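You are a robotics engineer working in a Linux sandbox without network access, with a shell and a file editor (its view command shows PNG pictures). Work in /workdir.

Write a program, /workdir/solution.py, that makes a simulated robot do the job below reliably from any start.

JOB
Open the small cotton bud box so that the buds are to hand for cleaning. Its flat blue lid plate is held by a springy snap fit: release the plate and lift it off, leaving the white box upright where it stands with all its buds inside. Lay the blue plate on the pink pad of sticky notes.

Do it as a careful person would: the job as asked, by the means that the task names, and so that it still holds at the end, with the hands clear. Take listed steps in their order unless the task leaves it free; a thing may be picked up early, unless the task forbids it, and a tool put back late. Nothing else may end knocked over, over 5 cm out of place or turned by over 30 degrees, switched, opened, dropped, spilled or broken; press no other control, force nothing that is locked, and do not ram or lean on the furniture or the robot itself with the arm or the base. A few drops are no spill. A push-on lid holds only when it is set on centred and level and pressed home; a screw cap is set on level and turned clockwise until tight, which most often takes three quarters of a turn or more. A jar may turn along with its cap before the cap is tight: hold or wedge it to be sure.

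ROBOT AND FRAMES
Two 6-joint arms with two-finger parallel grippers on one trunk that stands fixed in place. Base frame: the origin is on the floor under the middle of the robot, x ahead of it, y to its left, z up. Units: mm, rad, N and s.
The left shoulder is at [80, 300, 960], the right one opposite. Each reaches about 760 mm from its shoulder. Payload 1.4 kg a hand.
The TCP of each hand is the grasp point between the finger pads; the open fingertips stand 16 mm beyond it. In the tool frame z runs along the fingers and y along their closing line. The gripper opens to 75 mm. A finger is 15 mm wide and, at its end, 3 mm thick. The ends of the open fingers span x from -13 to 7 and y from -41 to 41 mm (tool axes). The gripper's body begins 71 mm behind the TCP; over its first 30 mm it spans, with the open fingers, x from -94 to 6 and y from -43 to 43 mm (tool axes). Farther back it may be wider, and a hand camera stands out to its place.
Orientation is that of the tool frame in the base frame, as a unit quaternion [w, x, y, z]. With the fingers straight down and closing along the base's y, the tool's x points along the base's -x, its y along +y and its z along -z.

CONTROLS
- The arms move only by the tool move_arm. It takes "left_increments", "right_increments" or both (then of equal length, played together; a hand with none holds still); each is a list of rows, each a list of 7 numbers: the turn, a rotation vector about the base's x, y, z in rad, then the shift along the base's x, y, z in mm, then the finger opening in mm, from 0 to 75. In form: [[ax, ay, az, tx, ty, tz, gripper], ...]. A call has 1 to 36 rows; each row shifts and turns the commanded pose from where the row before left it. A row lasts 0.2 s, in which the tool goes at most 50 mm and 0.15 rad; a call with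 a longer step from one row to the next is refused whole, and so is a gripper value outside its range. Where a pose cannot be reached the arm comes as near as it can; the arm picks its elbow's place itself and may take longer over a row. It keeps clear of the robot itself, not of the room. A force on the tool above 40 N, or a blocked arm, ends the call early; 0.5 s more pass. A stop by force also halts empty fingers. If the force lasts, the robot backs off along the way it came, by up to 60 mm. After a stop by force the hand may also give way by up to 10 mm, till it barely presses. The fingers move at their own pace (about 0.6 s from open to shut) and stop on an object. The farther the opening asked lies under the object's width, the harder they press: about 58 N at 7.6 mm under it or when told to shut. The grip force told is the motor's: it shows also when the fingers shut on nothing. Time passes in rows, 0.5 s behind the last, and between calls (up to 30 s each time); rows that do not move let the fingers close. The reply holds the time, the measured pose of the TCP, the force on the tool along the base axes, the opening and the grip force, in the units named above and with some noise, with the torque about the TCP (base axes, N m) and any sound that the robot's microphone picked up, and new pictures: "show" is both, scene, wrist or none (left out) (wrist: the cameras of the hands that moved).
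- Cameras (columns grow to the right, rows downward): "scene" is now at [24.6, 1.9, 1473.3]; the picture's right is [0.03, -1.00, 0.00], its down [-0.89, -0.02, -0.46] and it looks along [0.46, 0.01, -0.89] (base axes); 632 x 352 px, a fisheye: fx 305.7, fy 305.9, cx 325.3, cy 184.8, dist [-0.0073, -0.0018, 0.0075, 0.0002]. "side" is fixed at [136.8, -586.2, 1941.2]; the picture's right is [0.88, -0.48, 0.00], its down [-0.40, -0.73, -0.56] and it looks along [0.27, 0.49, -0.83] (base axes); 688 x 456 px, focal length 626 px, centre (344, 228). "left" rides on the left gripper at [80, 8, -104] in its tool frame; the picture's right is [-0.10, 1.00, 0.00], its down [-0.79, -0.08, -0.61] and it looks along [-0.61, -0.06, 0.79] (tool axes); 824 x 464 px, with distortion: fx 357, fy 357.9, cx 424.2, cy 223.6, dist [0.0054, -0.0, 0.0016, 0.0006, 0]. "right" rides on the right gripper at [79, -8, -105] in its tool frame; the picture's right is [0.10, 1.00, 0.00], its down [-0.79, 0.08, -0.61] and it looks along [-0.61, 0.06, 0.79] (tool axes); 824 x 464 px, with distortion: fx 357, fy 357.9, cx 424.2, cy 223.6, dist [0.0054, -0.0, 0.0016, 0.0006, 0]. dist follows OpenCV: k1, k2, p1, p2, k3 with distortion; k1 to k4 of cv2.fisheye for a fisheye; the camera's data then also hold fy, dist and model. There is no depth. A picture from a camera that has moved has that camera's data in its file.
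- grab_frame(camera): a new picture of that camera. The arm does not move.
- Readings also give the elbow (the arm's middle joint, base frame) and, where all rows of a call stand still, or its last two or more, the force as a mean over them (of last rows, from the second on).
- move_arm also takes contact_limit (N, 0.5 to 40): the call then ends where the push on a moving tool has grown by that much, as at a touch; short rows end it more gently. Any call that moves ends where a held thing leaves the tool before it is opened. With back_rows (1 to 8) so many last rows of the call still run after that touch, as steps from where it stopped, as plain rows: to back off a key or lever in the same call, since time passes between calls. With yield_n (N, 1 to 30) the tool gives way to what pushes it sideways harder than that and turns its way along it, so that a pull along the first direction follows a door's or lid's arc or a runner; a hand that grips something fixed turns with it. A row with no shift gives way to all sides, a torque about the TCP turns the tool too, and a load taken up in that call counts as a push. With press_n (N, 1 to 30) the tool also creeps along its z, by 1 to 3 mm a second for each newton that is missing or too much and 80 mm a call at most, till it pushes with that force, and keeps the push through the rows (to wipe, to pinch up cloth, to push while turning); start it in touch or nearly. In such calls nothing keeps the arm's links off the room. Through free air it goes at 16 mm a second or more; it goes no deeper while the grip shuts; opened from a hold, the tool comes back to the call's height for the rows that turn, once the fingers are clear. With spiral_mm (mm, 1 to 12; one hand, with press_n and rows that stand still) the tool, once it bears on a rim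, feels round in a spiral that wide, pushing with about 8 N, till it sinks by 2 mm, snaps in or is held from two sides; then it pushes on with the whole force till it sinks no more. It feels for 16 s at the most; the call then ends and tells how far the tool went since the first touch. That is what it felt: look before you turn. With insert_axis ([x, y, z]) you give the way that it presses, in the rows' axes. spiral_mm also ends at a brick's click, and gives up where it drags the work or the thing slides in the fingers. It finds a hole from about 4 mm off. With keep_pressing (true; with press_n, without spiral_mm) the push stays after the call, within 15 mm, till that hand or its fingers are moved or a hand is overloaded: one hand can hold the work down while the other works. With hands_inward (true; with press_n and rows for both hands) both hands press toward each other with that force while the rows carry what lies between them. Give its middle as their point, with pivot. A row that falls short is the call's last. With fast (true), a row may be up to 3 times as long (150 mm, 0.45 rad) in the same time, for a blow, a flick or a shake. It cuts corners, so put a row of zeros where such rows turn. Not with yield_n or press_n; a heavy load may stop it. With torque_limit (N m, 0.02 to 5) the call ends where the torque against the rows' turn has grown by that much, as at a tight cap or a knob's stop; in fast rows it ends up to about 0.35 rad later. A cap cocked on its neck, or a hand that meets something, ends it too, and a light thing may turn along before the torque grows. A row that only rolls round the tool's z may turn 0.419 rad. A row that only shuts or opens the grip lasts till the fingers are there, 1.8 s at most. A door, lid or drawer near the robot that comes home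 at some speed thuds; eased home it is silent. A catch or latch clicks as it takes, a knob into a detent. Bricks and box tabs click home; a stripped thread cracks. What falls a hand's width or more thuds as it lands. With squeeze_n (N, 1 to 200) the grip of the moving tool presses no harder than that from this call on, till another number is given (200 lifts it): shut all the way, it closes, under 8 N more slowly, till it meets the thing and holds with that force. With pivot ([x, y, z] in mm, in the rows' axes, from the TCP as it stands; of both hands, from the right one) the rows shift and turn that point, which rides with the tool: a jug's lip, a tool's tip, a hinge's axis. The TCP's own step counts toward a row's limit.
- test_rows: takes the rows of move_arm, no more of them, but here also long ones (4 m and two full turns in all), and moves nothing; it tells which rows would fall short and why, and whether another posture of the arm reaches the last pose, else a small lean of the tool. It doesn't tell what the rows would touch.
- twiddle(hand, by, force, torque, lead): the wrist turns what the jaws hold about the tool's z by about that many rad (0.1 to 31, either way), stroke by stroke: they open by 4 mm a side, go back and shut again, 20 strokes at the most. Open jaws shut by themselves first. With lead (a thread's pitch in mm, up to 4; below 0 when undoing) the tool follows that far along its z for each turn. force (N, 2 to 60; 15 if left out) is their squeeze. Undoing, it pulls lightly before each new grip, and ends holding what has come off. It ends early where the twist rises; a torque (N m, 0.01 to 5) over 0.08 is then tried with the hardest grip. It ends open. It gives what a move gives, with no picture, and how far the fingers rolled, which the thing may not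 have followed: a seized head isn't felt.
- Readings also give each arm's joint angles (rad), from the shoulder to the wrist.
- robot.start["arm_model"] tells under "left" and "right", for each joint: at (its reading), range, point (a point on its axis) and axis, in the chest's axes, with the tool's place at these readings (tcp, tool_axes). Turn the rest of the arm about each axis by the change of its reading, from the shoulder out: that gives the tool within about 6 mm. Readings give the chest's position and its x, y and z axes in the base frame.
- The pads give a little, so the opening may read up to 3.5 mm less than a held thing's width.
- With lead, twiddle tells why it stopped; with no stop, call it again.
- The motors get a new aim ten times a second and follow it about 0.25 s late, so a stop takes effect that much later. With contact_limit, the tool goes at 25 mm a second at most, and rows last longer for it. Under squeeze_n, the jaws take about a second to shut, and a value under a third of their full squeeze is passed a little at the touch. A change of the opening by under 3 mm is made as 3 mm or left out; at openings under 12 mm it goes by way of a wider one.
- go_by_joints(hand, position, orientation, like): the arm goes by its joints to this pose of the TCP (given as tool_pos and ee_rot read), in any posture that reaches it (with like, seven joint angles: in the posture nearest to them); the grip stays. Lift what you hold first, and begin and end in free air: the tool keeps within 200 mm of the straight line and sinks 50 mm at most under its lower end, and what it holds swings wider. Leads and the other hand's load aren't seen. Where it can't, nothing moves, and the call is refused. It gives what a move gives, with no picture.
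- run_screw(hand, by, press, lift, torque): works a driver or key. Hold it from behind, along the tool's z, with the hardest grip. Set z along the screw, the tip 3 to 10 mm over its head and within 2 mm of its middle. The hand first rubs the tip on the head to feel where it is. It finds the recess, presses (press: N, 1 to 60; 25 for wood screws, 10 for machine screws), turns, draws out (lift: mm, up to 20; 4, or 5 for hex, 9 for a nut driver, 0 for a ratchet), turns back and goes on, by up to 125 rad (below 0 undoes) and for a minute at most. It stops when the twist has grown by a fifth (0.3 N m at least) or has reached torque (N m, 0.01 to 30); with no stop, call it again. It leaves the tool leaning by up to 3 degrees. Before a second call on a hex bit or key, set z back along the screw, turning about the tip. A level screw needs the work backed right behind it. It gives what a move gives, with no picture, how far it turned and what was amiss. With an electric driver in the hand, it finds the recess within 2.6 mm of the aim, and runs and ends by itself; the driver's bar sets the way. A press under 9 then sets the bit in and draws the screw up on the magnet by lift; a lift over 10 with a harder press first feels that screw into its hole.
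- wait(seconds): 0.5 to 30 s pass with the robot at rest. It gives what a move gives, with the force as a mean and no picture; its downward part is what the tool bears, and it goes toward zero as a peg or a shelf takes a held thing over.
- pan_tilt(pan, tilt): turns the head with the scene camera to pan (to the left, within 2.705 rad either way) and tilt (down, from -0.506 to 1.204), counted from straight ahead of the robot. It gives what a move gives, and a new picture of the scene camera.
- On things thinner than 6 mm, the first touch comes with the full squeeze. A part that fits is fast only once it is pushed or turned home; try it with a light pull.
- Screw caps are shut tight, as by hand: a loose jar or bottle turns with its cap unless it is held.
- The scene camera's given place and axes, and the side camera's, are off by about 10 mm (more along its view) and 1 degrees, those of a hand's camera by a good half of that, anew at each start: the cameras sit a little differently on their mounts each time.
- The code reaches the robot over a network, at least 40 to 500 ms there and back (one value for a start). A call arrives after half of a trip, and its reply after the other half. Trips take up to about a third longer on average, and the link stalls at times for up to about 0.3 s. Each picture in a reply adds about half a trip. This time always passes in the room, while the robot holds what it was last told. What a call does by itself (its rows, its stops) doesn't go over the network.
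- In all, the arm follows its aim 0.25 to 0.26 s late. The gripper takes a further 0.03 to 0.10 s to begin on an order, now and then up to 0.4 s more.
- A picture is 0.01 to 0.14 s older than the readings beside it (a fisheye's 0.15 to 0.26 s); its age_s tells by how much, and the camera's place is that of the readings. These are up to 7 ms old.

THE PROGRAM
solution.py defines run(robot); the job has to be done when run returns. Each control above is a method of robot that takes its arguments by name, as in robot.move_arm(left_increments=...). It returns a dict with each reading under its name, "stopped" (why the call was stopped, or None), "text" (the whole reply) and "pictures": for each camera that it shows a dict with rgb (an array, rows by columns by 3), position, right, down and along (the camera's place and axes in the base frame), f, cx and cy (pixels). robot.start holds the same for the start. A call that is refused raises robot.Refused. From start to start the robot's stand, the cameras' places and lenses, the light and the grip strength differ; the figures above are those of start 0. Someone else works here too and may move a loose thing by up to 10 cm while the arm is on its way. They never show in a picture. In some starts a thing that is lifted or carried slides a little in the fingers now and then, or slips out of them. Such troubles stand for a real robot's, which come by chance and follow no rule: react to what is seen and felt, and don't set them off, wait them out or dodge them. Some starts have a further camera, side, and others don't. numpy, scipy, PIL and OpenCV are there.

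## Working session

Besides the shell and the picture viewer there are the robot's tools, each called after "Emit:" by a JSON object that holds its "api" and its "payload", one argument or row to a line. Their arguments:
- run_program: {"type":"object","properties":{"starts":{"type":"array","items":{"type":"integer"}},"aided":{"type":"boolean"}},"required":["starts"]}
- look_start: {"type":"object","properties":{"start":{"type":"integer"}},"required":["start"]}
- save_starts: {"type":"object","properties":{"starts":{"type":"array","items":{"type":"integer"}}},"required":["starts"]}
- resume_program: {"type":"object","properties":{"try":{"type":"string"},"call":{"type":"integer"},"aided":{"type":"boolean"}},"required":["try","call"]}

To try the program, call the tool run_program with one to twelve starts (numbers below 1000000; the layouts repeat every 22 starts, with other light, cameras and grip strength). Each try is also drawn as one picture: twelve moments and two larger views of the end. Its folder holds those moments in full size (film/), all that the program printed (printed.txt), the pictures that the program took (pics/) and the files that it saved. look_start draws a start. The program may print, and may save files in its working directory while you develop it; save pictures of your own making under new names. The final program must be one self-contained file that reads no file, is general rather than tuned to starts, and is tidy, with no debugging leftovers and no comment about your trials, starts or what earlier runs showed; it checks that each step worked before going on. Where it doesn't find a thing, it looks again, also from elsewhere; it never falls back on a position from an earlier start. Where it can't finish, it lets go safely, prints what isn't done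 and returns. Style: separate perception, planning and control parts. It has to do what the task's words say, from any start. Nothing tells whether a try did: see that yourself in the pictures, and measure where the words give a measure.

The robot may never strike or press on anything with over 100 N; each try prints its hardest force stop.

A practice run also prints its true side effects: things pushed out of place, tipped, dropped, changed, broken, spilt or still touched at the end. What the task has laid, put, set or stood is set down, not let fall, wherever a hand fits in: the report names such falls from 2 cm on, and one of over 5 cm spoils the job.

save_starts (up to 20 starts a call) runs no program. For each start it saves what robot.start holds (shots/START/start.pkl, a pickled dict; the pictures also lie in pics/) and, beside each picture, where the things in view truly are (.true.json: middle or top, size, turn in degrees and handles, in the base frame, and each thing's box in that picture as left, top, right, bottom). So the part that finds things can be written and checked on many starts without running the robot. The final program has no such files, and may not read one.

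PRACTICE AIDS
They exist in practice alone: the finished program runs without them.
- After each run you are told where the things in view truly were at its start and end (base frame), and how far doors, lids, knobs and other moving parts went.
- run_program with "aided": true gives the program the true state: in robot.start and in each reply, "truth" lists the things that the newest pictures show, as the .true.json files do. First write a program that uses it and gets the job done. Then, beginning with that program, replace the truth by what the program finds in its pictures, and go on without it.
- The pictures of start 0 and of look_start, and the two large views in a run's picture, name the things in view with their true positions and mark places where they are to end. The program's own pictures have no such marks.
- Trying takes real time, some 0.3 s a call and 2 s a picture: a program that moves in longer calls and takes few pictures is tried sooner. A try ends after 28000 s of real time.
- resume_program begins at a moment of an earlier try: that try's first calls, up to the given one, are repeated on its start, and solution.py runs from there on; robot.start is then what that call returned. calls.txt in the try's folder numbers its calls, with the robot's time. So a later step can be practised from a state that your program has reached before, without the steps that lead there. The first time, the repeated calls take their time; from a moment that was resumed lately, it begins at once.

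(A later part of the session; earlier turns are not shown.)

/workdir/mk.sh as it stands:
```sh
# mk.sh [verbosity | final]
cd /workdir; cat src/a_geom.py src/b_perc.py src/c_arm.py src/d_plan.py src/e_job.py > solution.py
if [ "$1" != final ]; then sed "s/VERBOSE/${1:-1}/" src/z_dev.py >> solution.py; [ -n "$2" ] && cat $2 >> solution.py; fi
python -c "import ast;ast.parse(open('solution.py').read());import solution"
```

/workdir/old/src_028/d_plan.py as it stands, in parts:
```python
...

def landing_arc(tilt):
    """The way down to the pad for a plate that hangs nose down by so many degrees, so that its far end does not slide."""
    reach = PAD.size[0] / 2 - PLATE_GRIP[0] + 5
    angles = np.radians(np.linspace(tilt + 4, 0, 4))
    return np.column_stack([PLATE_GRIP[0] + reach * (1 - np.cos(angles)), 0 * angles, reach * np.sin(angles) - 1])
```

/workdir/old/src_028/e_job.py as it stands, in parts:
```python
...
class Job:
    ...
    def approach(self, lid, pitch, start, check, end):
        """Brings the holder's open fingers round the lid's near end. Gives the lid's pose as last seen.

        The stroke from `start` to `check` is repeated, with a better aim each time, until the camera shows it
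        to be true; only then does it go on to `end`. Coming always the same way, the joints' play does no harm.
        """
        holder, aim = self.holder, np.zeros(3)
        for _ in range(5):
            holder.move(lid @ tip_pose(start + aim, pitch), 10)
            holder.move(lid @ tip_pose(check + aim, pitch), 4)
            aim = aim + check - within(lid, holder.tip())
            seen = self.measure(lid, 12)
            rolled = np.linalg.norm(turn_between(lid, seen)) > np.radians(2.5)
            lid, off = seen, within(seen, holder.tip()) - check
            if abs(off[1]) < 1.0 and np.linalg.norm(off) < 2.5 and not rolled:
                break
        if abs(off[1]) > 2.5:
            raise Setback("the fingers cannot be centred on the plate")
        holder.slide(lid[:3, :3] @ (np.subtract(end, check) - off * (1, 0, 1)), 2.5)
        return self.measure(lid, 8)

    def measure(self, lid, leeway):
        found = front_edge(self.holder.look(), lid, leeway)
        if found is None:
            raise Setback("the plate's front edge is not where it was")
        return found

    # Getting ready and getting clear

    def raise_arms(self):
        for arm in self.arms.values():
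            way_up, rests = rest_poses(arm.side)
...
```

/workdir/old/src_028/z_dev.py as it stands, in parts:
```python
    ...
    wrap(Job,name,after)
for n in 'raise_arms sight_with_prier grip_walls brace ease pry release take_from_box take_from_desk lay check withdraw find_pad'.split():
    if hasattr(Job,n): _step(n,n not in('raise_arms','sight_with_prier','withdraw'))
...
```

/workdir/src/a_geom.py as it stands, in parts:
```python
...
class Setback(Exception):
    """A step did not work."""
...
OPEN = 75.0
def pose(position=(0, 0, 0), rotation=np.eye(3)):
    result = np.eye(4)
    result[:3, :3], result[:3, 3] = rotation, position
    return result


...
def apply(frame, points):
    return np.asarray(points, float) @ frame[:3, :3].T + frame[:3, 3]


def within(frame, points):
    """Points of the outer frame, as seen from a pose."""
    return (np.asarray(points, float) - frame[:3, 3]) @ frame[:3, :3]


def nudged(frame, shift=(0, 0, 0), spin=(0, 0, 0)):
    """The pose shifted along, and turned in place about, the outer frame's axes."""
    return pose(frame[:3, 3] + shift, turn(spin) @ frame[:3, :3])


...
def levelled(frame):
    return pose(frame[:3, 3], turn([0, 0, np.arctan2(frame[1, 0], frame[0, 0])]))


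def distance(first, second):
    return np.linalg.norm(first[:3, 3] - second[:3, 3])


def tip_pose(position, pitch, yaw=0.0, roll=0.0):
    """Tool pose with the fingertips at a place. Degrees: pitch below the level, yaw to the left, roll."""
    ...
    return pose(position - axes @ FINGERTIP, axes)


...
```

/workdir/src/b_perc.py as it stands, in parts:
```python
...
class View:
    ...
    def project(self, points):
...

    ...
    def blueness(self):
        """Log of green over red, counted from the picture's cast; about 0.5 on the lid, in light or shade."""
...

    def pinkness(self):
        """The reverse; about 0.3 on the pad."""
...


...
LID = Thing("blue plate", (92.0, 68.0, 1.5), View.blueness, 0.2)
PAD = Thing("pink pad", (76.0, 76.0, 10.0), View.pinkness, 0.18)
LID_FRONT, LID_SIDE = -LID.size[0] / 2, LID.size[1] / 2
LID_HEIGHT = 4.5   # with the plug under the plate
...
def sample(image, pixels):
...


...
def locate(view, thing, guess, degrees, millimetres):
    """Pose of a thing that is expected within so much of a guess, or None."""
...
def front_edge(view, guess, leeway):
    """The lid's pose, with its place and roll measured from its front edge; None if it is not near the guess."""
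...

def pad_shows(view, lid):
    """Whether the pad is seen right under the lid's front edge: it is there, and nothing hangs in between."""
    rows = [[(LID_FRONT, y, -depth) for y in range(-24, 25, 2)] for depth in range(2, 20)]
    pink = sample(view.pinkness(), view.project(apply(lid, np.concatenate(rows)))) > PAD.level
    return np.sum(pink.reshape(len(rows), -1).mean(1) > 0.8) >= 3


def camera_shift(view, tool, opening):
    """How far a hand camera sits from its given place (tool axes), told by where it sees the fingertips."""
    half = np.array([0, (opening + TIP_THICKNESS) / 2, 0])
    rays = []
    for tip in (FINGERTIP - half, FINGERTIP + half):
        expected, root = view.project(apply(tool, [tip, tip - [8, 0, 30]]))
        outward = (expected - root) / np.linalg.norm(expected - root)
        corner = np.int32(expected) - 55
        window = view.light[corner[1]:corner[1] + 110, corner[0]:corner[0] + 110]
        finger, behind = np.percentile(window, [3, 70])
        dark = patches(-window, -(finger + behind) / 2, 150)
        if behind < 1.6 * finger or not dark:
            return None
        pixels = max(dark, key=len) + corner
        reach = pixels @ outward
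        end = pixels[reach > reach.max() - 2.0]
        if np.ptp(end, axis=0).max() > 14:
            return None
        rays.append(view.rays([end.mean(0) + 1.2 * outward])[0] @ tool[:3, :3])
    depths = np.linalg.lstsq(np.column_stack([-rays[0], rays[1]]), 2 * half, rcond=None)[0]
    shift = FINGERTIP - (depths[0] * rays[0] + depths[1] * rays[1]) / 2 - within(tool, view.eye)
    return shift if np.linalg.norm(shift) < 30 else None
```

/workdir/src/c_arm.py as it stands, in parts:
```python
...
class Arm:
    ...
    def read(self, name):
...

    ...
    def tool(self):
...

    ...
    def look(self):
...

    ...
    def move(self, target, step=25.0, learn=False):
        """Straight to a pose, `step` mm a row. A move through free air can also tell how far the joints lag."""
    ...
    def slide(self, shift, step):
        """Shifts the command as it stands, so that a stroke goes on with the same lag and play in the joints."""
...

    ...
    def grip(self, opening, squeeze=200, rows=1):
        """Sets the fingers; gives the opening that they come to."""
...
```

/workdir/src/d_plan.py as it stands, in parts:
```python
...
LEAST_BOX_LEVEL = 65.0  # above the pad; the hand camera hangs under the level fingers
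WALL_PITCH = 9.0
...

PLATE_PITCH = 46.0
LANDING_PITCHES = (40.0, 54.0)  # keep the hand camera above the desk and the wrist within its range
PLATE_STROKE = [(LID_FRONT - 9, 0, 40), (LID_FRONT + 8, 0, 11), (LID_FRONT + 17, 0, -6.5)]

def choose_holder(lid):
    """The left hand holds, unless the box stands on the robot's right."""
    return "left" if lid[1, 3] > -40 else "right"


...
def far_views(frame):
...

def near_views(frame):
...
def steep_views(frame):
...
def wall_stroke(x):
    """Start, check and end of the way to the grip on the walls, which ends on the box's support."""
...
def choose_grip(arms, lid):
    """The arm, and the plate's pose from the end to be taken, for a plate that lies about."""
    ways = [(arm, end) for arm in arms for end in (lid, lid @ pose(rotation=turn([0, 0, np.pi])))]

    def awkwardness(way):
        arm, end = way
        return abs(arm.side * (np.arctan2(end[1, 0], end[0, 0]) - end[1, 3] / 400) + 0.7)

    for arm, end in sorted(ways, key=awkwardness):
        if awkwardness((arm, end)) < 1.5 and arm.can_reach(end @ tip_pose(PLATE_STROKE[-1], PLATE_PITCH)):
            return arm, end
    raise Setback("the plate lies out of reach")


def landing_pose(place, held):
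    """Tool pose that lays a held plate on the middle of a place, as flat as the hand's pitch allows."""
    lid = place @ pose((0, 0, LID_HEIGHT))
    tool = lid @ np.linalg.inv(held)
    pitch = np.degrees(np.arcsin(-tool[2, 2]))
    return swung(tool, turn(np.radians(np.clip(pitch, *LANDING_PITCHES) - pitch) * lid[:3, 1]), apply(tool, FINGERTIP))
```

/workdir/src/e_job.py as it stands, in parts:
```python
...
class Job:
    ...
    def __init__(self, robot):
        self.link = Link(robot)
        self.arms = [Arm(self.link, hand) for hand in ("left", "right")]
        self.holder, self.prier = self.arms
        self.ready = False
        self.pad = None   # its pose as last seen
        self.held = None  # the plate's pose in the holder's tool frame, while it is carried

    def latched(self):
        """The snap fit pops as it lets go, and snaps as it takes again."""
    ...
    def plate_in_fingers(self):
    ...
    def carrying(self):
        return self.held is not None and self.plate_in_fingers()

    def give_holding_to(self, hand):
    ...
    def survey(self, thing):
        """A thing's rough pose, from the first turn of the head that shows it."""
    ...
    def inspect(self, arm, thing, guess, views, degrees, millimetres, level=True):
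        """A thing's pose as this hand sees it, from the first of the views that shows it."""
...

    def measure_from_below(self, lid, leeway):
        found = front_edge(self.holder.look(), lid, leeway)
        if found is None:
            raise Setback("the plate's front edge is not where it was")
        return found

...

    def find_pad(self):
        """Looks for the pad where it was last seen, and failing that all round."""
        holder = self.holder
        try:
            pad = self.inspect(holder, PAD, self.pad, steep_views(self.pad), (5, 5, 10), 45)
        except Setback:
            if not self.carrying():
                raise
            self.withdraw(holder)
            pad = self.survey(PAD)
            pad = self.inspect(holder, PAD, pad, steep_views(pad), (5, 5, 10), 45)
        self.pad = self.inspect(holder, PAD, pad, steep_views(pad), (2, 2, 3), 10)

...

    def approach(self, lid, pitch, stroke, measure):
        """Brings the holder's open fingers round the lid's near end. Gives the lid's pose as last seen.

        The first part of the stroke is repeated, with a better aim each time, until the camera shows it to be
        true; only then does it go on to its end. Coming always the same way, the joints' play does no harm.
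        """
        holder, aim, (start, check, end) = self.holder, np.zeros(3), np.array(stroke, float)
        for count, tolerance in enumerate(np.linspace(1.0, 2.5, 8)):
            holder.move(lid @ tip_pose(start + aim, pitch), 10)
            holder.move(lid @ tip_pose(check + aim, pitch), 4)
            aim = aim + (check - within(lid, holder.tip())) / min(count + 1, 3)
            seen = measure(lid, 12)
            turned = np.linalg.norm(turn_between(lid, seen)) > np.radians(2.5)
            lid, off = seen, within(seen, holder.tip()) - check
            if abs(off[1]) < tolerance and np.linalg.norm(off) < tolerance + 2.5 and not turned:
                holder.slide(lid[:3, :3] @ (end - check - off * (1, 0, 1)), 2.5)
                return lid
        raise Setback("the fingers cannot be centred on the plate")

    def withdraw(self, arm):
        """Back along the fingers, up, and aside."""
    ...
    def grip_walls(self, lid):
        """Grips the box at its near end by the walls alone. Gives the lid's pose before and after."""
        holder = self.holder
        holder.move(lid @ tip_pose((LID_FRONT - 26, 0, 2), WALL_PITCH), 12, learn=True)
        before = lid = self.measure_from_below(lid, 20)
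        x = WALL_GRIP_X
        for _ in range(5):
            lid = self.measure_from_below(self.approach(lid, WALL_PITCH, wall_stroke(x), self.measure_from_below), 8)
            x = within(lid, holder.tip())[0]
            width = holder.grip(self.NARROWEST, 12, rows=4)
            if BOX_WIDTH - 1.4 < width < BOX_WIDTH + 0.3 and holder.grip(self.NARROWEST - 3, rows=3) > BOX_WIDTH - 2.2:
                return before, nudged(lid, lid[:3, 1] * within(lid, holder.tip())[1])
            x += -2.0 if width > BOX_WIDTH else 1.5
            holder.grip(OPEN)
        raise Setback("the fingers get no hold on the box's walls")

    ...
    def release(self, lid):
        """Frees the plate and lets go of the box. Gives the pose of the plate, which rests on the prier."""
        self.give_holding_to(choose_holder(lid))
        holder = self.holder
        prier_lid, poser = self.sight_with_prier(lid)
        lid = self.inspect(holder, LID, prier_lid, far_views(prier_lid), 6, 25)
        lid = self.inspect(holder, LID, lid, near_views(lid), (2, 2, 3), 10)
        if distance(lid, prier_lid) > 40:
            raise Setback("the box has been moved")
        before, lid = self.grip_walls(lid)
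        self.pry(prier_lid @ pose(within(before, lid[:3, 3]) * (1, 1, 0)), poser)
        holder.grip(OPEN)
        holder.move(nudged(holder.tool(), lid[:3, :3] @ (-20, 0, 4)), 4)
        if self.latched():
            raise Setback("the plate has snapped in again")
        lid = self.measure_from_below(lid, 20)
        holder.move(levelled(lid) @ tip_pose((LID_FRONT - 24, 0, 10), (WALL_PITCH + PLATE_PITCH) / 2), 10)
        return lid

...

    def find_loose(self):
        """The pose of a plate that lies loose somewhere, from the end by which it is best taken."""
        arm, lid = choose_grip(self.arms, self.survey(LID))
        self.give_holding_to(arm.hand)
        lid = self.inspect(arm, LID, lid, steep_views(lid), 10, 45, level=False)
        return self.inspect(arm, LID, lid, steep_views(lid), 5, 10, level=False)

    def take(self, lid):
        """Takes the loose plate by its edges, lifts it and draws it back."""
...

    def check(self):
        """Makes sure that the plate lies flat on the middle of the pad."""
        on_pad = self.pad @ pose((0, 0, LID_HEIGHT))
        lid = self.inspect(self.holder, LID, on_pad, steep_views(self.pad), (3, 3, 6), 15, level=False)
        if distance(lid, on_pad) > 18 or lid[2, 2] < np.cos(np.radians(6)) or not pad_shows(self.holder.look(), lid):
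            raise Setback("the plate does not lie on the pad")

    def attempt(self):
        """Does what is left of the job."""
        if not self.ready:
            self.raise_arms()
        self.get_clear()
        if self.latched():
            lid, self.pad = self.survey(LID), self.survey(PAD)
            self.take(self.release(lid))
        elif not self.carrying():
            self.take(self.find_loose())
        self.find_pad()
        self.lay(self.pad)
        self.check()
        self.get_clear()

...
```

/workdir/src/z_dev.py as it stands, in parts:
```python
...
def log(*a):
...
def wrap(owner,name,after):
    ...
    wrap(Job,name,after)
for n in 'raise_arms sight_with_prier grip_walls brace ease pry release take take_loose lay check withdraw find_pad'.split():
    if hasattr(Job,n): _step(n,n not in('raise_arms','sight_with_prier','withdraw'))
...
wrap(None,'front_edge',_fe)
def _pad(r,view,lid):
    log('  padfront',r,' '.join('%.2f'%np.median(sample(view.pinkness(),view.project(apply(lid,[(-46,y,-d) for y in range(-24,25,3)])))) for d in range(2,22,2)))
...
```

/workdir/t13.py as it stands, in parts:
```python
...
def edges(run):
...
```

View /workdir/m0.png

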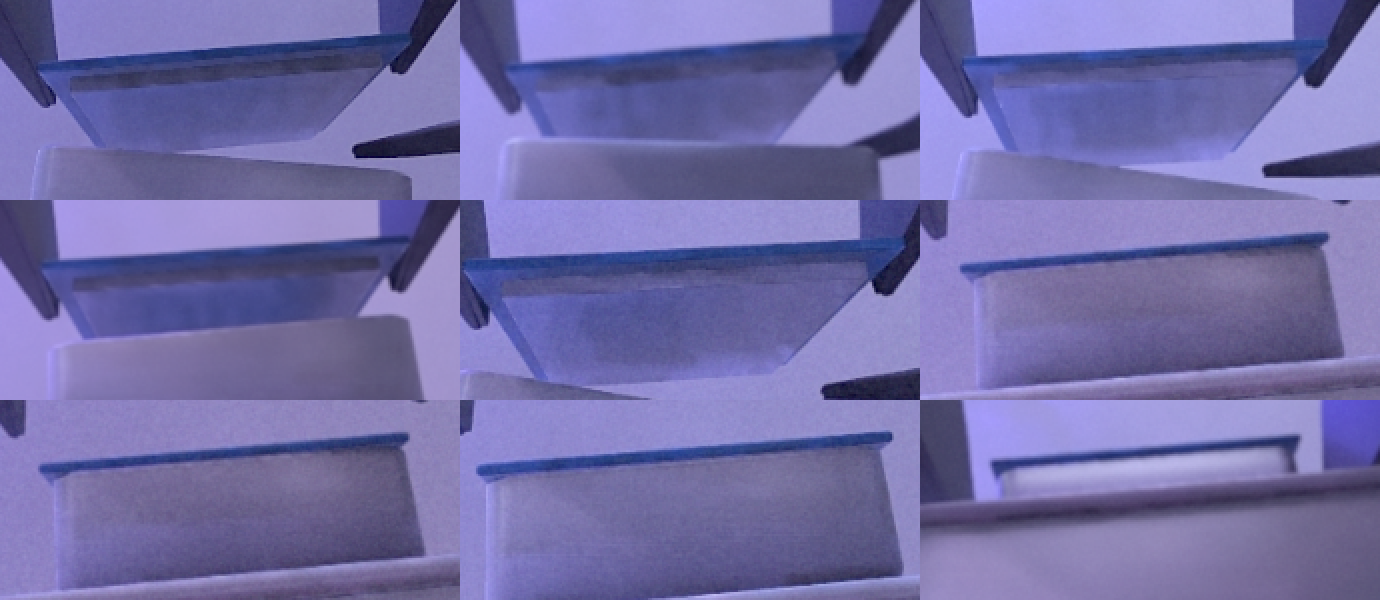

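```bash
cd /workdir; python - <<'EOF'
s=open('src/b_perc.py').read()
a=s.index('def pad_shows'); b=s.index('def camera_shift')
s=s[:a]+'''def under_front_edge(view, colour, lid, depths):
    """A colour map along the lid's front edge, one row for each depth under it."""
    return np.array([sample(colour, view.project(apply(lid, [(LID_FRONT, y, -depth) for y in range(-24, 25, 2)])))
                     for depth in depths])


def underside_shows(view, lid):
    """Whether the blue underside of the brim is seen from below, rather than the box's white wall."""
    return np.median(under_front_edge(view, view.blueness(), lid, [2.5])) > 0.4 * LID.level


def pad_shows(view, lid):
    """Whether the pad is seen right under the front edge of a lid at this pose."""
    pink = under_front_edge(view, view.pinkness(), lid, range(2, 22)) > PAD.level
    return np.sum(pink.mean(1) > 0.8) >= 3


'''+s[b:]
open('src/b_perc.py','w').write(s)

s=open('src/d_plan.py').read()
a=s.index('PLATE_PITCH ='); b=s.index('def choose_holder')
s=s[:a]+'''PLATE_GRIP_X = LID_FRONT + 16.0  # short of where the prier props the plate
LANDING_PITCH = 42.0  # keeps the hand camera above the desk

# A grasp of the plate by its long edges: the hand's pitch, where it first looks from, and its stroke.
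Grasp = namedtuple("Grasp", "pitch lookout stroke")
FROM_FRONT = Grasp(16.0, (LID_FRONT - 20, 0, 26), [(PLATE_GRIP_X - back, 0, back - 7.5) for back in (32, 12, 0)])
FROM_ABOVE = Grasp(46.0, (LID_FRONT - 9, 0, 40), [(PLATE_GRIP_X - back, 0, 1.8 * back - 6.5) for back in (25, 10, 0)])


'''+s[b:]
s=s.replace("tip_pose(PLATE_STROKE[-1], PLATE_PITCH)","tip_pose(FROM_ABOVE.stroke[-1], FROM_ABOVE.pitch)")
a=s.index('def landing_pose')
s=s[:a]+'''def landing_arc(tilt):
    """The way down to the pad for a plate that hangs nose down by a tilt, so that its far end does not slide."""
    reach = PAD.size[0] / 2 - PLATE_GRIP_X + 5
    angles = np.radians(np.linspace(1.25 * tilt + 4, 0, int(tilt / 10) + 2))
    return np.column_stack([PLATE_GRIP_X - 2 + reach * (1 - np.cos(angles)), 0 * angles, reach * np.sin(angles) - 1])
'''
open('src/d_plan.py','w').write(s)

s=open('src/e_job.py').read()
s=s.replace('''        self.pad = None   # its pose as last seen
        self.held = None  # the plate's pose in the holder's tool frame, while it is carried
''','''        self.pad = None    # its pose as last seen
        self.grasp = None  # in which the plate is carried
''').replace("self.held is not None","self.grasp is not None").replace("            self.held = None\n            self.holder.grip","            self.grasp = None\n            self.holder.grip")
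a=s.index('    def measure_from_below'); b=s.index('    def find_pad')
s=s[:a]+'''    def measure(self, lid, leeway):
        """The lid's pose from close by: by its outline from above, by its front edge from below."""
        view = self.holder.look()
        above = within(lid, view.eye)[2] > 15
        found = locate(view, LID, lid, 3, leeway / 2) if above else front_edge(view, lid, leeway)
        if found is None or distance(found, lid) > leeway + 5:
            raise Setback("the plate is not where it was")
        return found

'''+s[b:]
s=s.replace("def approach(self, lid, pitch, stroke, measure)","def approach(self, lid, pitch, stroke)").replace("seen = measure(","seen = self.measure(")
s=s.replace("self.measure_from_below(self.approach(lid, WALL_PITCH, wall_stroke(x), self.measure_from_below), 8)","self.measure(self.approach(lid, WALL_PITCH, wall_stroke(x)), 8)")
s=s.replace('''        lid = self.measure_from_below(lid, 20)
        holder.move(levelled(lid) @ tip_pose((LID_FRONT - 24, 0, 10), (WALL_PITCH + PLATE_PITCH) / 2), 10)
''','').replace("self.measure_from_below(","self.measure(")
s=s.replace('''        lid = self.inspect(holder, LID, prier_lid, far_views(prier_lid), 6, 25)
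        lid = self.inspect(holder, LID, lid, near_views(lid), (2, 2, 3), 10)
''','''        lid = self.sight_on_box(prier_lid)
''')
s=s.replace('''    def find_pad(self)''','''    def sight_on_box(self, lid):
        lid = self.inspect(self.holder, LID, lid, far_views(lid), 6, 35)
        return self.inspect(self.holder, LID, lid, near_views(lid), (2, 2, 3), 10)

    def find_pad(self)''')
a=s.index('    def find_loose'); b=s.index('    def check')
s=s[:a]+'''    def grip_plate(self, lid, grasp):
        """Grips the loose plate by its long edges. Gives its pose."""
        self.holder.move(lid @ tip_pose(grasp.lookout, grasp.pitch), 10, learn=True)
        lid = self.approach(self.measure(lid, 25), grasp.pitch, grasp.stroke)
        self.holder.grip(self.NARROWEST, 14, rows=4)
        if self.latched():
            raise Setback("the plate has snapped in again")
        if not self.plate_in_fingers():
            raise Setback("the fingers missed the plate")
        return lid

    def take_from_box(self, lid):
        """Lifts the loose plate, makes sure that the box stays behind, and draws the plate back."""
        holder = self.holder
        lid = self.grip_plate(lid, FROM_FRONT)
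        gripped = holder.tool()
        holder.move(nudged(gripped, (0, 0, 16)), 3)
        view = holder.look()
        lifted = front_edge(view, holder.tool() @ np.linalg.inv(gripped) @ lid, 15)
        if lifted is not None and not underside_shows(view, lifted):
            holder.move(gripped, 3)
            self.link.sounds.clear()
            raise Setback("the box came along with the plate")
        self.grasp = FROM_FRONT
        holder.move(levelled(lid) @ tip_pose((PLATE_GRIP_X, 0, 28), FROM_FRONT.pitch), 6)
        self.withdraw(self.prier)
        holder.move(levelled(lid) @ tip_pose((-170, 0, 25), FROM_FRONT.pitch + 8), 15)

    def take_from_desk(self, lid):
        """Takes up a plate that lies on the desk or on the pad."""
        arm, lid = choose_grip(self.arms, lid)
        self.give_holding_to(arm.hand)
        lid = self.inspect(arm, LID, lid, steep_views(lid), 10, 45, level=False)
        lid = self.inspect(arm, LID, lid, steep_views(lid), 5, 10, level=False)
        self.grip_plate(lid, FROM_ABOVE)
        self.grasp = FROM_ABOVE
        arm.move(nudged(arm.tool(), (0, 0, 40)), 6)

    def take_again(self):
        """Takes the loose plate from wherever it lies."""
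        lid = self.survey(LID)
        if lid[2, 3] - self.pad[2, 3] > LEAST_BOX_LEVEL:
            self.give_holding_to(choose_holder(lid))
            lid = self.inspect(self.holder, LID, lid, far_views(lid), 8, 45, level=False)
        if lid[2, 3] - self.pad[2, 3] > LEAST_BOX_LEVEL:
            self.take_from_box(self.inspect(self.holder, LID, lid, near_views(lid), 5, 10, level=False))
        else:
            self.withdraw(self.holder)
            self.take_from_desk(lid)

    def lay(self, place, on_pad=True):
        """Lowers the plate onto a place; in a light grip it tips level about its far end as that lands."""
        holder = self.holder
        pitch = max(self.grasp.pitch, LANDING_PITCH)
        arc = landing_arc(pitch - self.grasp.pitch)
        holder.move(place @ tip_pose(arc[0] + (0, 0, 25), pitch), 12, learn=True)
        if not self.carrying():
            raise Setback("the plate slipped out of the fingers")
        if on_pad and not pad_shows(holder.look(), place @ pose((0, 0, LID_HEIGHT))):
            raise Setback("the pad is no longer under the plate")
        holder.move(place @ tip_pose(arc[0], pitch), 5)
        holder.grip(self.NARROWEST, 5)
        for point in arc[1:]:
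            holder.move(place @ tip_pose(point, pitch), 4)
        self.grasp = None
        holder.grip(OPEN, rows=2)
        holder.move(nudged(holder.tool(), place[:3, :3] @ (-18, 0, 26)), 5)

'''+s[b:]
s=s.replace('''            self.take(self.release(lid))
        elif not self.carrying():
            self.take(self.find_loose())
''','''            self.take_from_box(self.release(lid))
        elif not self.carrying():
            self.take_again()
''')
open('src/e_job.py','w').write(s)
s=open('src/z_dev.py').read()
s=s.replace("take take_loose","take_from_box take_from_desk")
s=s.replace("def _pad(","wrap(None,'underside_shows',lambda r,view,lid: log('  underside',r,'%.2f'%np.median(under_front_edge(view,view.blueness(),lid,[2.5]))))\ndef _pad(")
open('src/z_dev.py','w').write(s)
EOF
sh mk.sh 2
```

```text
(no output)
```

Emit:
{"api": "run_program", "payload": {
  "starts": [3,5,6,7,8,10],
  "aided": true
}}

```text
start 3: the program crashed; ended at 26 s after 20 calls; force stops 0; side effects: none; picture: runs/030_start3/film.png
truly, at the start (base frame, mm): cotton bud box middle [680.0, 70.0, 921.0], turned 0.0 degrees; black USB plug middle [543.0, 243.0, 804.0], turned -59.0 degrees; black USB lead middle [568.0, 411.0, 802.0]; sticky notes middle [530.0, 70.0, 805.0], turned 0.0 degrees; second white USB plug middle [644.0, 489.0, 804.0], turned -23.0 degrees; inspection lamp switch middle [530.0, 590.0, 822.0], turned to 0.0 degrees (shut 0.0, open 14.0); white USB lead middle [524.0, 605.0, 809.0]; toner tub lid middle [680.0, 70.0, 907.0], turned 0.0 degrees; cotton bud box lid middle [680.0, 70.0, 932.0], turned 0.0 degrees; beige toner tub middle [680.0, 70.0, 853.0], turned 0.0 degrees; inspection lamp middle [600.0, 623.0, 955.0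], turned 20.0 degrees; second black USB plug middle [786.0, 334.0, 804.0], turned -42.0 degrees; dark grey laptop middle [564.0, 280.0, 521.0], turned -90.0 degrees; black laptop lid middle [568.0, 242.0, 510.0], turned to -0.0 degrees (shut 0.0, open 135.0); black laptop middle [568.0, 242.0, 497.0], turned -91.0 degrees
truly, at the end (base frame, mm): cotton bud box middle [680.0, 70.0, 921.0], turned 0.0 degrees; cotton bud box lid middle [680.0, 70.0, 932.0], turned 0.0 degrees; toner tub lid middle [680.0, 70.0, 907.0], turned 0.0 degrees; sticky notes middle [530.0, 70.0, 805.0], turned 0.0 degrees; beige toner tub middle [680.0, 70.0, 853.0], turned 0.0 degrees; black USB plug middle [543.0, 243.0, 804.0], turned -59.0 degrees; black USB lead middle [568.0, 411.0, 802.0]; second black USB plug middle [786.0, 334.0, 804.0], turned -42.0 degrees; pen pot middle [860.0, 250.0, 849.0], turned 0.0 degrees; second white USB plug middle [644.0, 489.0, 804.0], turned -23.0 degrees; inspection lamp middle [600.0, 623.0, 955.0], turned 20.0 degrees; inspection lamp switch middle [530.0, 590.0, 822.0], turned to 0.0 degrees (shut 0.0, open 14.0)
truly, parts that move: inspection lamp switch turns from 0 (shut) to 14 (open) degrees: 0 at the start, 0 to 0 on the way, 0 at the end; black laptop lid turns from 0 (shut) to 135 (open) degrees: -0 at the start, -0 to -0 on the way, -0 at the end
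Traceback (most recent call last):
  File "solution.py", line 961, in run
    job.attempt()
    ~~~~~~~~~~~^^
  File "solution.py", line 942, in attempt
    self.take_from_box(self.release(lid))
                       ~~~~~~~~~~~~^^^^^
  File "solution.py", line 993, in g
    try: r=f(*a,**k)
           ~^^^^^^^^
  File "solution.py", line 846, in release
    prier_lid, poser = self.sight_with_prier(lid)
                       ~~~~~~~~~~~~~~~~~~~~~^^^^^
  File "solution.py", line 993, in g
    try: r=f(*a,**k)
           ~^^^^^^^^
  File "solution.py", line 784, in sight_with_prier
    lid = self.inspect(prier, LID, lid, rolled_views(prier, lid, PRY_FAR_VIEWS), (6, 6, 10), 45)
  File "solution.py", line 696, in inspect
    found = locate(arm.look(), thing, guess, degrees, millimetres)
  File "solution.py", line 996, in g
    after(r,*a,**k); return r
    ~~~~~^^^^^^^^^^
  File "solution.py", line 1018, in _loc
    log(f"  locate {thing.name} {stamp()}",None if r is None else f"{r[:3,3]} {rot(r)} moved {within(guess,r[:3,3])} tip {within(r,DEV['job'].arms[DEV['hand']].tip())}")
                                                                                                                                   ~~~~~~~~~~~~~~~^^^^^^^^^^^^^
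TypeError: list indices must be integers or slices, not str

start 5: the program crashed; ended at 24 s after 20 calls; force stops 0; side effects: none; picture: runs/030_start5/film.png
truly, at the start (base frame, mm): cotton bud box middle [680.0, 20.0, 921.0], turned 0.0 degrees; black USB plug middle [543.0, 193.0, 804.0], turned -59.0 degrees; black USB lead middle [568.0, 361.0, 802.0]; inspection lamp switch middle [530.0, 540.0, 822.0], turned to 0.0 degrees (shut 0.0, open 14.0); second white USB plug middle [644.0, 439.0, 804.0], turned -23.0 degrees; white USB lead middle [524.0, 555.0, 809.0]; sticky notes middle [530.0, 20.0, 805.0], turned 0.0 degrees; inspection lamp middle [600.0, 573.0, 955.0], turned 20.0 degrees; second black USB plug middle [786.0, 284.0, 804.0], turned -42.0 degrees; toner tub lid middle [680.0, 20.0, 907.0], turned 0.0 degrees; cotton bud box lid middle [680.0, 20.0, 932.0], turned 0.0 degrees; beige toner tub middle [680.0, 20.0, 853.0], turned 0.0 degrees; dark grey laptop middle [564.0, 230.0, 521.0], turned -90.0 degrees; black laptop lid middle [568.0, 192.0, 510.0], turned to -0.0 degrees (shut 0.0, open 135.0); black laptop middle [568.0, 192.0, 497.0], turned -91.0 degrees
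truly, at the end (base frame, mm): cotton bud box middle [680.0, 20.0, 921.0], turned 0.0 degrees; cotton bud box lid middle [680.0, 20.0, 932.0], turned 0.0 degrees; toner tub lid middle [680.0, 20.0, 907.0], turned 0.0 degrees; beige toner tub middle [680.0, 20.0, 853.0], turned 0.0 degrees; sticky notes middle [530.0, 20.0, 805.0], turned 0.0 degrees; black USB plug middle [543.0, 193.0, 804.0], turned -59.0 degrees; black USB lead middle [568.0, 361.0, 802.0]; second white USB plug middle [644.0, 439.0, 804.0], turned -23.0 degrees; second black USB plug middle [786.0, 284.0, 804.0], turned -42.0 degrees; inspection lamp middle [600.0, 573.0, 955.0], turned 20.0 degrees; pen pot middle [860.0, 200.0, 849.0], turned 0.0 degrees; white USB lead middle [524.0, 555.0, 809.0]
truly, parts that move: inspection lamp switch turns from 0 (shut) to 14 (open) degrees: 0 at the start, 0 to 0 on the way, 0 at the end; black laptop lid turns from 0 (shut) to 135 (open) degrees: -0 at the start, -0 to -0 on the way, -0 at the end
Traceback (most recent call last):
  File "solution.py", line 961, in run
    job.attempt()
    ~~~~~~~~~~~^^
  File "solution.py", line 942, in attempt
    self.take_from_box(self.release(lid))
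                       ~~~~~~~~~~~~^^^^^
  File "solution.py", line 993, in g
    try: r=f(*a,**k)
           ~^^^^^^^^
  File "solution.py", line 846, in release
    prier_lid, poser = self.sight_with_prier(lid)
                       ~~~~~~~~~~~~~~~~~~~~~^^^^^
  File "solution.py", line 993, in g
    try: r=f(*a,**k)
           ~^^^^^^^^
  File "solution.py", line 784, in sight_with_prier
    lid = self.inspect(prier, LID, lid, rolled_views(prier, lid, PRY_FAR_VIEWS), (6, 6, 10), 45)
  File "solution.py", line 696, in inspect
    found = locate(arm.look(), thing, guess, degrees, millimetres)
  File "solution.py", line 996, in g
    after(r,*a,**k); return r
    ~~~~~^^^^^^^^^^
  File "solution.py", line 1018, in _loc
    log(f"  locate {thing.name} {stamp()}",None if r is None else f"{r[:3,3]} {rot(r)} moved {within(guess,r[:3,3])} tip {within(r,DEV['job'].arms[DEV['hand']].tip())}")
                                                                                                                                   ~~~~~~~~~~~~~~~^^^^^^^^^^^^^
TypeError: list indices must be integers or slices, not str

start 6: the program crashed; ended at 22 s after 20 calls; force stops 0; side effects: none; picture: runs/030_start6/film.png
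truly, at the start (base frame, mm): cotton bud box middle [680.0, 70.0, 921.0], turned 0.0 degrees; black USB plug middle [543.0, 243.0, 804.0], turned -59.0 degrees; black USB lead middle [568.0, 411.0, 802.0]; sticky notes middle [530.0, 70.0, 805.0], turned 0.0 degrees; second white USB plug middle [644.0, 489.0, 804.0], turned -23.0 degrees; inspection lamp switch middle [530.0, 590.0, 822.0], turned to 0.0 degrees (shut 0.0, open 14.0); white USB lead middle [524.0, 605.0, 809.0]; inspection lamp middle [600.0, 623.0, 955.0], turned 20.0 degrees; toner tub lid middle [680.0, 70.0, 907.0], turned 0.0 degrees; cotton bud box lid middle [680.0, 70.0, 932.0], turned 0.0 degrees; beige toner tub middle [680.0, 70.0, 853.0], turned 0.0 degrees; second black USB plug middle [786.0, 334.0, 804.0], turned -42.0 degrees; dark grey laptop middle [564.0, 280.0, 521.0], turned -90.0 degrees; black laptop lid middle [568.0, 242.0, 510.0], turned to -0.0 degrees (shut 0.0, open 135.0); black laptop middle [568.0, 242.0, 497.0], turned -91.0 degrees
truly, at the end (base frame, mm): cotton bud box middle [680.0, 70.0, 921.0], turned 0.0 degrees; cotton bud box lid middle [680.0, 70.0, 932.0], turned 0.0 degrees; toner tub lid middle [680.0, 70.0, 907.0], turned 0.0 degrees; sticky notes middle [530.0, 70.0, 805.0], turned 0.0 degrees; beige toner tub middle [680.0, 70.0, 853.0], turned 0.0 degrees; black USB plug middle [543.0, 243.0, 804.0], turned -59.0 degrees; black USB lead middle [568.0, 411.0, 802.0]; second black USB plug middle [786.0, 334.0, 804.0], turned -42.0 degrees; pen pot middle [860.0, 250.0, 849.0], turned 0.0 degrees; second white USB plug middle [644.0, 489.0, 804.0], turned -23.0 degrees; inspection lamp middle [600.0, 623.0, 955.0], turned 20.0 degrees; inspection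 lamp switch middle [530.0, 590.0, 822.0], turned to 0.0 degrees (shut 0.0, open 14.0)
truly, parts that move: inspection lamp switch turns from 0 (shut) to 14 (open) degrees: 0 at the start, 0 to 0 on the way, 0 at the end; black laptop lid turns from 0 (shut) to 135 (open) degrees: -0 at the start, -0 to -0 on the way, -0 at the end
Traceback (most recent call last):
  File "solution.py", line 961, in run
    job.attempt()
    ~~~~~~~~~~~^^
  File "solution.py", line 942, in attempt
    self.take_from_box(self.release(lid))
                       ~~~~~~~~~~~~^^^^^
  File "solution.py", line 993, in g
    try: r=f(*a,**k)
           ~^^^^^^^^
  File "solution.py", line 846, in release
    prier_lid, poser = self.sight_with_prier(lid)
                       ~~~~~~~~~~~~~~~~~~~~~^^^^^
  File "solution.py", line 993, in g
    try: r=f(*a,**k)
           ~^^^^^^^^
  File "solution.py", line 784, in sight_with_prier
    lid = self.inspect(prier, LID, lid, rolled_views(prier, lid, PRY_FAR_VIEWS), (6, 6, 10), 45)
  File "solution.py", line 696, in inspect
    found = locate(arm.look(), thing, guess, degrees, millimetres)
  File "solution.py", line 996, in g
    after(r,*a,**k); return r
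    ~~~~~^^^^^^^^^^
  File "solution.py", line 1018, in _loc
    log(f"  locate {thing.name} {stamp()}",None if r is None else f"{r[:3,3]} {rot(r)} moved {within(guess,r[:3,3])} tip {within(r,DEV['job'].arms[DEV['hand']].tip())}")
                                                                                                                                   ~~~~~~~~~~~~~~~^^^^^^^^^^^^^
TypeError: list indices must be integers or slices, not str

start 7: the program crashed; ended at 24 s after 22 calls; force stops 0; side effects: none; picture: runs/030_start7/film.png
truly, at the start (base frame, mm): cotton bud box middle [730.0, 20.0, 921.0], turned 0.0 degrees; black USB plug middle [593.0, 193.0, 804.0], turned -59.0 degrees; black USB lead middle [618.0, 361.0, 802.0]; inspection lamp switch middle [580.0, 540.0, 822.0], turned to 0.0 degrees (shut 0.0, open 14.0); white USB lead middle [574.0, 555.0, 809.0]; second white USB plug middle [694.0, 439.0, 804.0], turned -23.0 degrees; sticky notes middle [580.0, 20.0, 805.0], turned 0.0 degrees; inspection lamp middle [650.0, 573.0, 955.0], turned 20.0 degrees; dark grey laptop lid middle [715.0, 229.0, 627.0], turned to 92.0 degrees (shut 0.0, open 135.0); dark grey laptop middle [614.0, 230.0, 521.0], turned -90.0 degrees; toner tub lid middle [730.0, 20.0, 907.0], turned 0.0 degrees; beige toner tub middle [730.0, 20.0, 853.0], turned 0.0 degrees; cotton bud box lid middle [730.0, 20.0, 932.0], turned 0.0 degrees; second black USB plug middle [836.0, 284.0, 804.0], turned -42.0 degrees; black laptop lid middle [618.0, 192.0, 510.0], turned to -0.0 degrees (shut 0.0, open 135.0)
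truly, at the end (base frame, mm): cotton bud box middle [730.0, 20.0, 921.0], turned 0.0 degrees; cotton bud box lid middle [730.0, 20.0, 932.0], turned 0.0 degrees; toner tub lid middle [730.0, 20.0, 907.0], turned 0.0 degrees; sticky notes middle [580.0, 20.0, 805.0], turned 0.0 degrees; beige toner tub middle [730.0, 20.0, 853.0], turned 0.0 degrees; black USB plug middle [593.0, 193.0, 804.0], turned -59.0 degrees; black USB lead middle [618.0, 361.0, 802.0]; second white USB plug middle [694.0, 439.0, 804.0], turned -23.0 degrees; inspection lamp middle [650.0, 573.0, 955.0], turned 20.0 degrees; second black USB plug middle [836.0, 284.0, 804.0], turned -42.0 degrees; pen pot middle [910.0, 200.0, 849.0], turned 0.0 degrees; white USB lead middle [574.0, 555.0, 809.0]
truly, parts that move: inspection lamp switch turns from 0 (shut) to 14 (open) degrees: 0 at the start, 0 to 0 on the way, 0 at the end; dark grey laptop lid turns from 0 (shut) to 135 (open) degrees: 92 at the start, 92 to 92 on the way, 92 at the end; black laptop lid turns from 0 (shut) to 135 (open) degrees: -0 at the start, -0 to -0 on the way, -0 at the end
Traceback (most recent call last):
  File "solution.py", line 961, in run
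    job.attempt()
    ~~~~~~~~~~~^^
  File "solution.py", line 942, in attempt
    self.take_from_box(self.release(lid))
                       ~~~~~~~~~~~~^^^^^
  File "solution.py", line 993, in g
    try: r=f(*a,**k)
           ~^^^^^^^^
  File "solution.py", line 846, in release
    prier_lid, poser = self.sight_with_prier(lid)
                       ~~~~~~~~~~~~~~~~~~~~~^^^^^
  File "solution.py", line 993, in g
    try: r=f(*a,**k)
           ~^^^^^^^^
  File "solution.py", line 784, in sight_with_prier
    lid = self.inspect(prier, LID, lid, rolled_views(prier, lid, PRY_FAR_VIEWS), (6, 6, 10), 45)
  File "solution.py", line 696, in inspect
    found = locate(arm.look(), thing, guess, degrees, millimetres)
  File "solution.py", line 996, in g
    after(r,*a,**k); return r
    ~~~~~^^^^^^^^^^
  File "solution.py", line 1018, in _loc
    log(f"  locate {thing.name} {stamp()}",None if r is None else f"{r[:3,3]} {rot(r)} moved {within(guess,r[:3,3])} tip {within(r,DEV['job'].arms[DEV['hand']].tip())}")
                                                                                                                                   ~~~~~~~~~~~~~~~^^^^^^^^^^^^^
TypeError: list indices must be integers or slices, not str

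start 8: the program crashed; ended at 29 s after 20 calls; force stops 0; side effects: none; picture: runs/030_start8/film.png
truly, at the start (base frame, mm): cotton bud box middle [680.0, 20.0, 921.0], turned 0.0 degrees; black USB plug middle [543.0, 193.0, 804.0], turned -59.0 degrees; black USB lead middle [568.0, 361.0, 802.0]; inspection lamp switch middle [530.0, 540.0, 822.0], turned to 0.0 degrees (shut 0.0, open 14.0); second white USB plug middle [644.0, 439.0, 804.0], turned -23.0 degrees; white USB lead middle [524.0, 555.0, 809.0]; sticky notes middle [530.0, 20.0, 805.0], turned 0.0 degrees; inspection lamp middle [600.0, 573.0, 955.0], turned 20.0 degrees; second black USB plug middle [786.0, 284.0, 804.0], turned -42.0 degrees; toner tub lid middle [680.0, 20.0, 907.0], turned 0.0 degrees; cotton bud box lid middle [680.0, 20.0, 932.0], turned 0.0 degrees; beige toner tub middle [680.0, 20.0, 853.0], turned 0.0 degrees; dark grey laptop middle [564.0, 230.0, 521.0], turned -90.0 degrees; black laptop lid middle [568.0, 192.0, 510.0], turned to -0.0 degrees (shut 0.0, open 135.0); black laptop middle [568.0, 192.0, 497.0], turned -91.0 degrees
truly, at the end (base frame, mm): cotton bud box middle [680.0, 20.0, 921.0], turned 0.0 degrees; cotton bud box lid middle [680.0, 20.0, 932.0], turned 0.0 degrees; toner tub lid middle [680.0, 20.0, 907.0], turned 0.0 degrees; sticky notes middle [530.0, 20.0, 805.0], turned 0.0 degrees; beige toner tub middle [680.0, 20.0, 853.0], turned 0.0 degrees; black USB plug middle [543.0, 193.0, 804.0], turned -59.0 degrees; black USB lead middle [568.0, 361.0, 802.0]; second white USB plug middle [644.0, 439.0, 804.0], turned -23.0 degrees; second black USB plug middle [786.0, 284.0, 804.0], turned -42.0 degrees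; inspection lamp middle [600.0, 573.0, 955.0], turned 20.0 degrees; pen pot middle [860.0, 200.0, 849.0], turned 0.0 degrees; inspection lamp switch middle [530.0, 540.0, 822.0], turned to 0.0 degrees (shut 0.0, open 14.0); white USB lead middle [524.0, 555.0, 809.0]
truly, parts that move: inspection lamp switch turns from 0 (shut) to 14 (open) degrees: 0 at the start, 0 to 0 on the way, 0 at the end; black laptop lid turns from 0 (shut) to 135 (open) degrees: -0 at the start, -0 to -0 on the way, -0 at the end
Traceback (most recent call last):
  File "solution.py", line 961, in run
    job.attempt()
    ~~~~~~~~~~~^^
  File "solution.py", line 942, in attempt
    self.take_from_box(self.release(lid))
                       ~~~~~~~~~~~~^^^^^
  File "solution.py", line 993, in g
    try: r=f(*a,**k)
           ~^^^^^^^^
  File "solution.py", line 846, in release
    prier_lid, poser = self.sight_with_prier(lid)
                       ~~~~~~~~~~~~~~~~~~~~~^^^^^
  File "solution.py", line 993, in g
    try: r=f(*a,**k)
           ~^^^^^^^^
  File "solution.py", line 784, in sight_with_prier
    lid = self.inspect(prier, LID, lid, rolled_views(prier, lid, PRY_FAR_VIEWS), (6, 6, 10), 45)
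  File "solution.py", line 696, in inspect
    found = locate(arm.look(), thing, guess, degrees, millimetres)
  File "solution.py", line 996, in g
    after(r,*a,**k); return r
    ~~~~~^^^^^^^^^^
  File "solution.py", line 1018, in _loc
    log(f"  locate {thing.name} {stamp()}",None if r is None else f"{r[:3,3]} {rot(r)} moved {within(guess,r[:3,3])} tip {within(r,DEV['job'].arms[DEV['hand']].tip())}")
                                                                                                                                   ~~~~~~~~~~~~~~~^^^^^^^^^^^^^
TypeError: list indices must be integers or slices, not str

start 10: the program crashed; ended at 23 s after 20 calls; force stops 0; side effects: none; picture: runs/030_start10/film.png
truly, at the start (base frame, mm): cotton bud box middle [730.0, 20.0, 921.0], turned 0.0 degrees; black USB plug middle [593.0, 193.0, 804.0], turned -59.0 degrees; black USB lead middle [618.0, 361.0, 802.0]; inspection lamp switch middle [580.0, 540.0, 822.0], turned to 0.0 degrees (shut 0.0, open 14.0); white USB lead middle [574.0, 555.0, 809.0]; second white USB plug middle [694.0, 439.0, 804.0], turned -23.0 degrees; sticky notes middle [580.0, 20.0, 805.0], turned 0.0 degrees; inspection lamp middle [650.0, 573.0, 955.0], turned 20.0 degrees; dark grey laptop lid middle [715.0, 229.0, 627.0], turned to 92.0 degrees (shut 0.0, open 135.0); dark grey laptop middle [614.0, 230.0, 521.0], turned -90.0 degrees; toner tub lid middle [730.0, 20.0, 907.0], turned 0.0 degrees; beige toner tub middle [730.0, 20.0, 853.0], turned 0.0 degrees; cotton bud box lid middle [730.0, 20.0, 932.0], turned 0.0 degrees; second black USB plug middle [836.0, 284.0, 804.0], turned -42.0 degrees; black laptop lid middle [618.0, 192.0, 510.0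], turned to -0.0 degrees (shut 0.0, open 135.0)
truly, at the end (base frame, mm): cotton bud box middle [730.0, 20.0, 921.0], turned 0.0 degrees; cotton bud box lid middle [730.0, 20.0, 932.0], turned 0.0 degrees; toner tub lid middle [730.0, 20.0, 907.0], turned 0.0 degrees; sticky notes middle [580.0, 20.0, 805.0], turned 0.0 degrees; beige toner tub middle [730.0, 20.0, 853.0], turned 0.0 degrees; black USB plug middle [593.0, 193.0, 804.0], turned -59.0 degrees; black USB lead middle [618.0, 361.0, 802.0]; second white USB plug middle [694.0, 439.0, 804.0], turned -23.0 degrees; inspection lamp middle [650.0, 573.0, 955.0], turned 20.0 degrees; second black USB plug middle [836.0, 284.0, 804.0], turned -42.0 degrees; white USB lead middle [574.0, 555.0, 809.0]; pen pot middle [910.0, 200.0, 849.0], turned 0.0 degrees
truly, parts that move: inspection lamp switch turns from 0 (shut) to 14 (open) degrees: 0 at the start, 0 to 0 on the way, 0 at the end; dark grey laptop lid turns from 0 (shut) to 135 (open) degrees: 92 at the start, 92 to 92 on the way, 92 at the end; black laptop lid turns from 0 (shut) to 135 (open) degrees: -0 at the start, -0 to -0 on the way, -0 at the end
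Traceback (most recent call last):
  File "solution.py", line 961, in run
    job.attempt()
    ~~~~~~~~~~~^^
  File "solution.py", line 942, in attempt
    self.take_from_box(self.release(lid))
                       ~~~~~~~~~~~~^^^^^
  File "solution.py", line 993, in g
    try: r=f(*a,**k)
           ~^^^^^^^^
  File "solution.py", line 846, in release
    prier_lid, poser = self.sight_with_prier(lid)
                       ~~~~~~~~~~~~~~~~~~~~~^^^^^
  File "solution.py", line 993, in g
    try: r=f(*a,**k)
           ~^^^^^^^^
  File "solution.py", line 784, in sight_with_prier
    lid = self.inspect(prier, LID, lid, rolled_views(prier, lid, PRY_FAR_VIEWS), (6, 6, 10), 45)
  File "solution.py", line 696, in inspect
    found = locate(arm.look(), thing, guess, degrees, millimetres)
  File "solution.py", line 996, in g
    after(r,*a,**k); return r
    ~~~~~^^^^^^^^^^
  File "solution.py", line 1018, in _loc
    log(f"  locate {thing.name} {stamp()}",None if r is None else f"{r[:3,3]} {rot(r)} moved {within(guess,r[:3,3])} tip {within(r,DEV['job'].arms[DEV['hand']].tip())}")
                                                                                                                                   ~~~~~~~~~~~~~~~^^^^^^^^^^^^^
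TypeError: list indices must be integers or slices, not str
```

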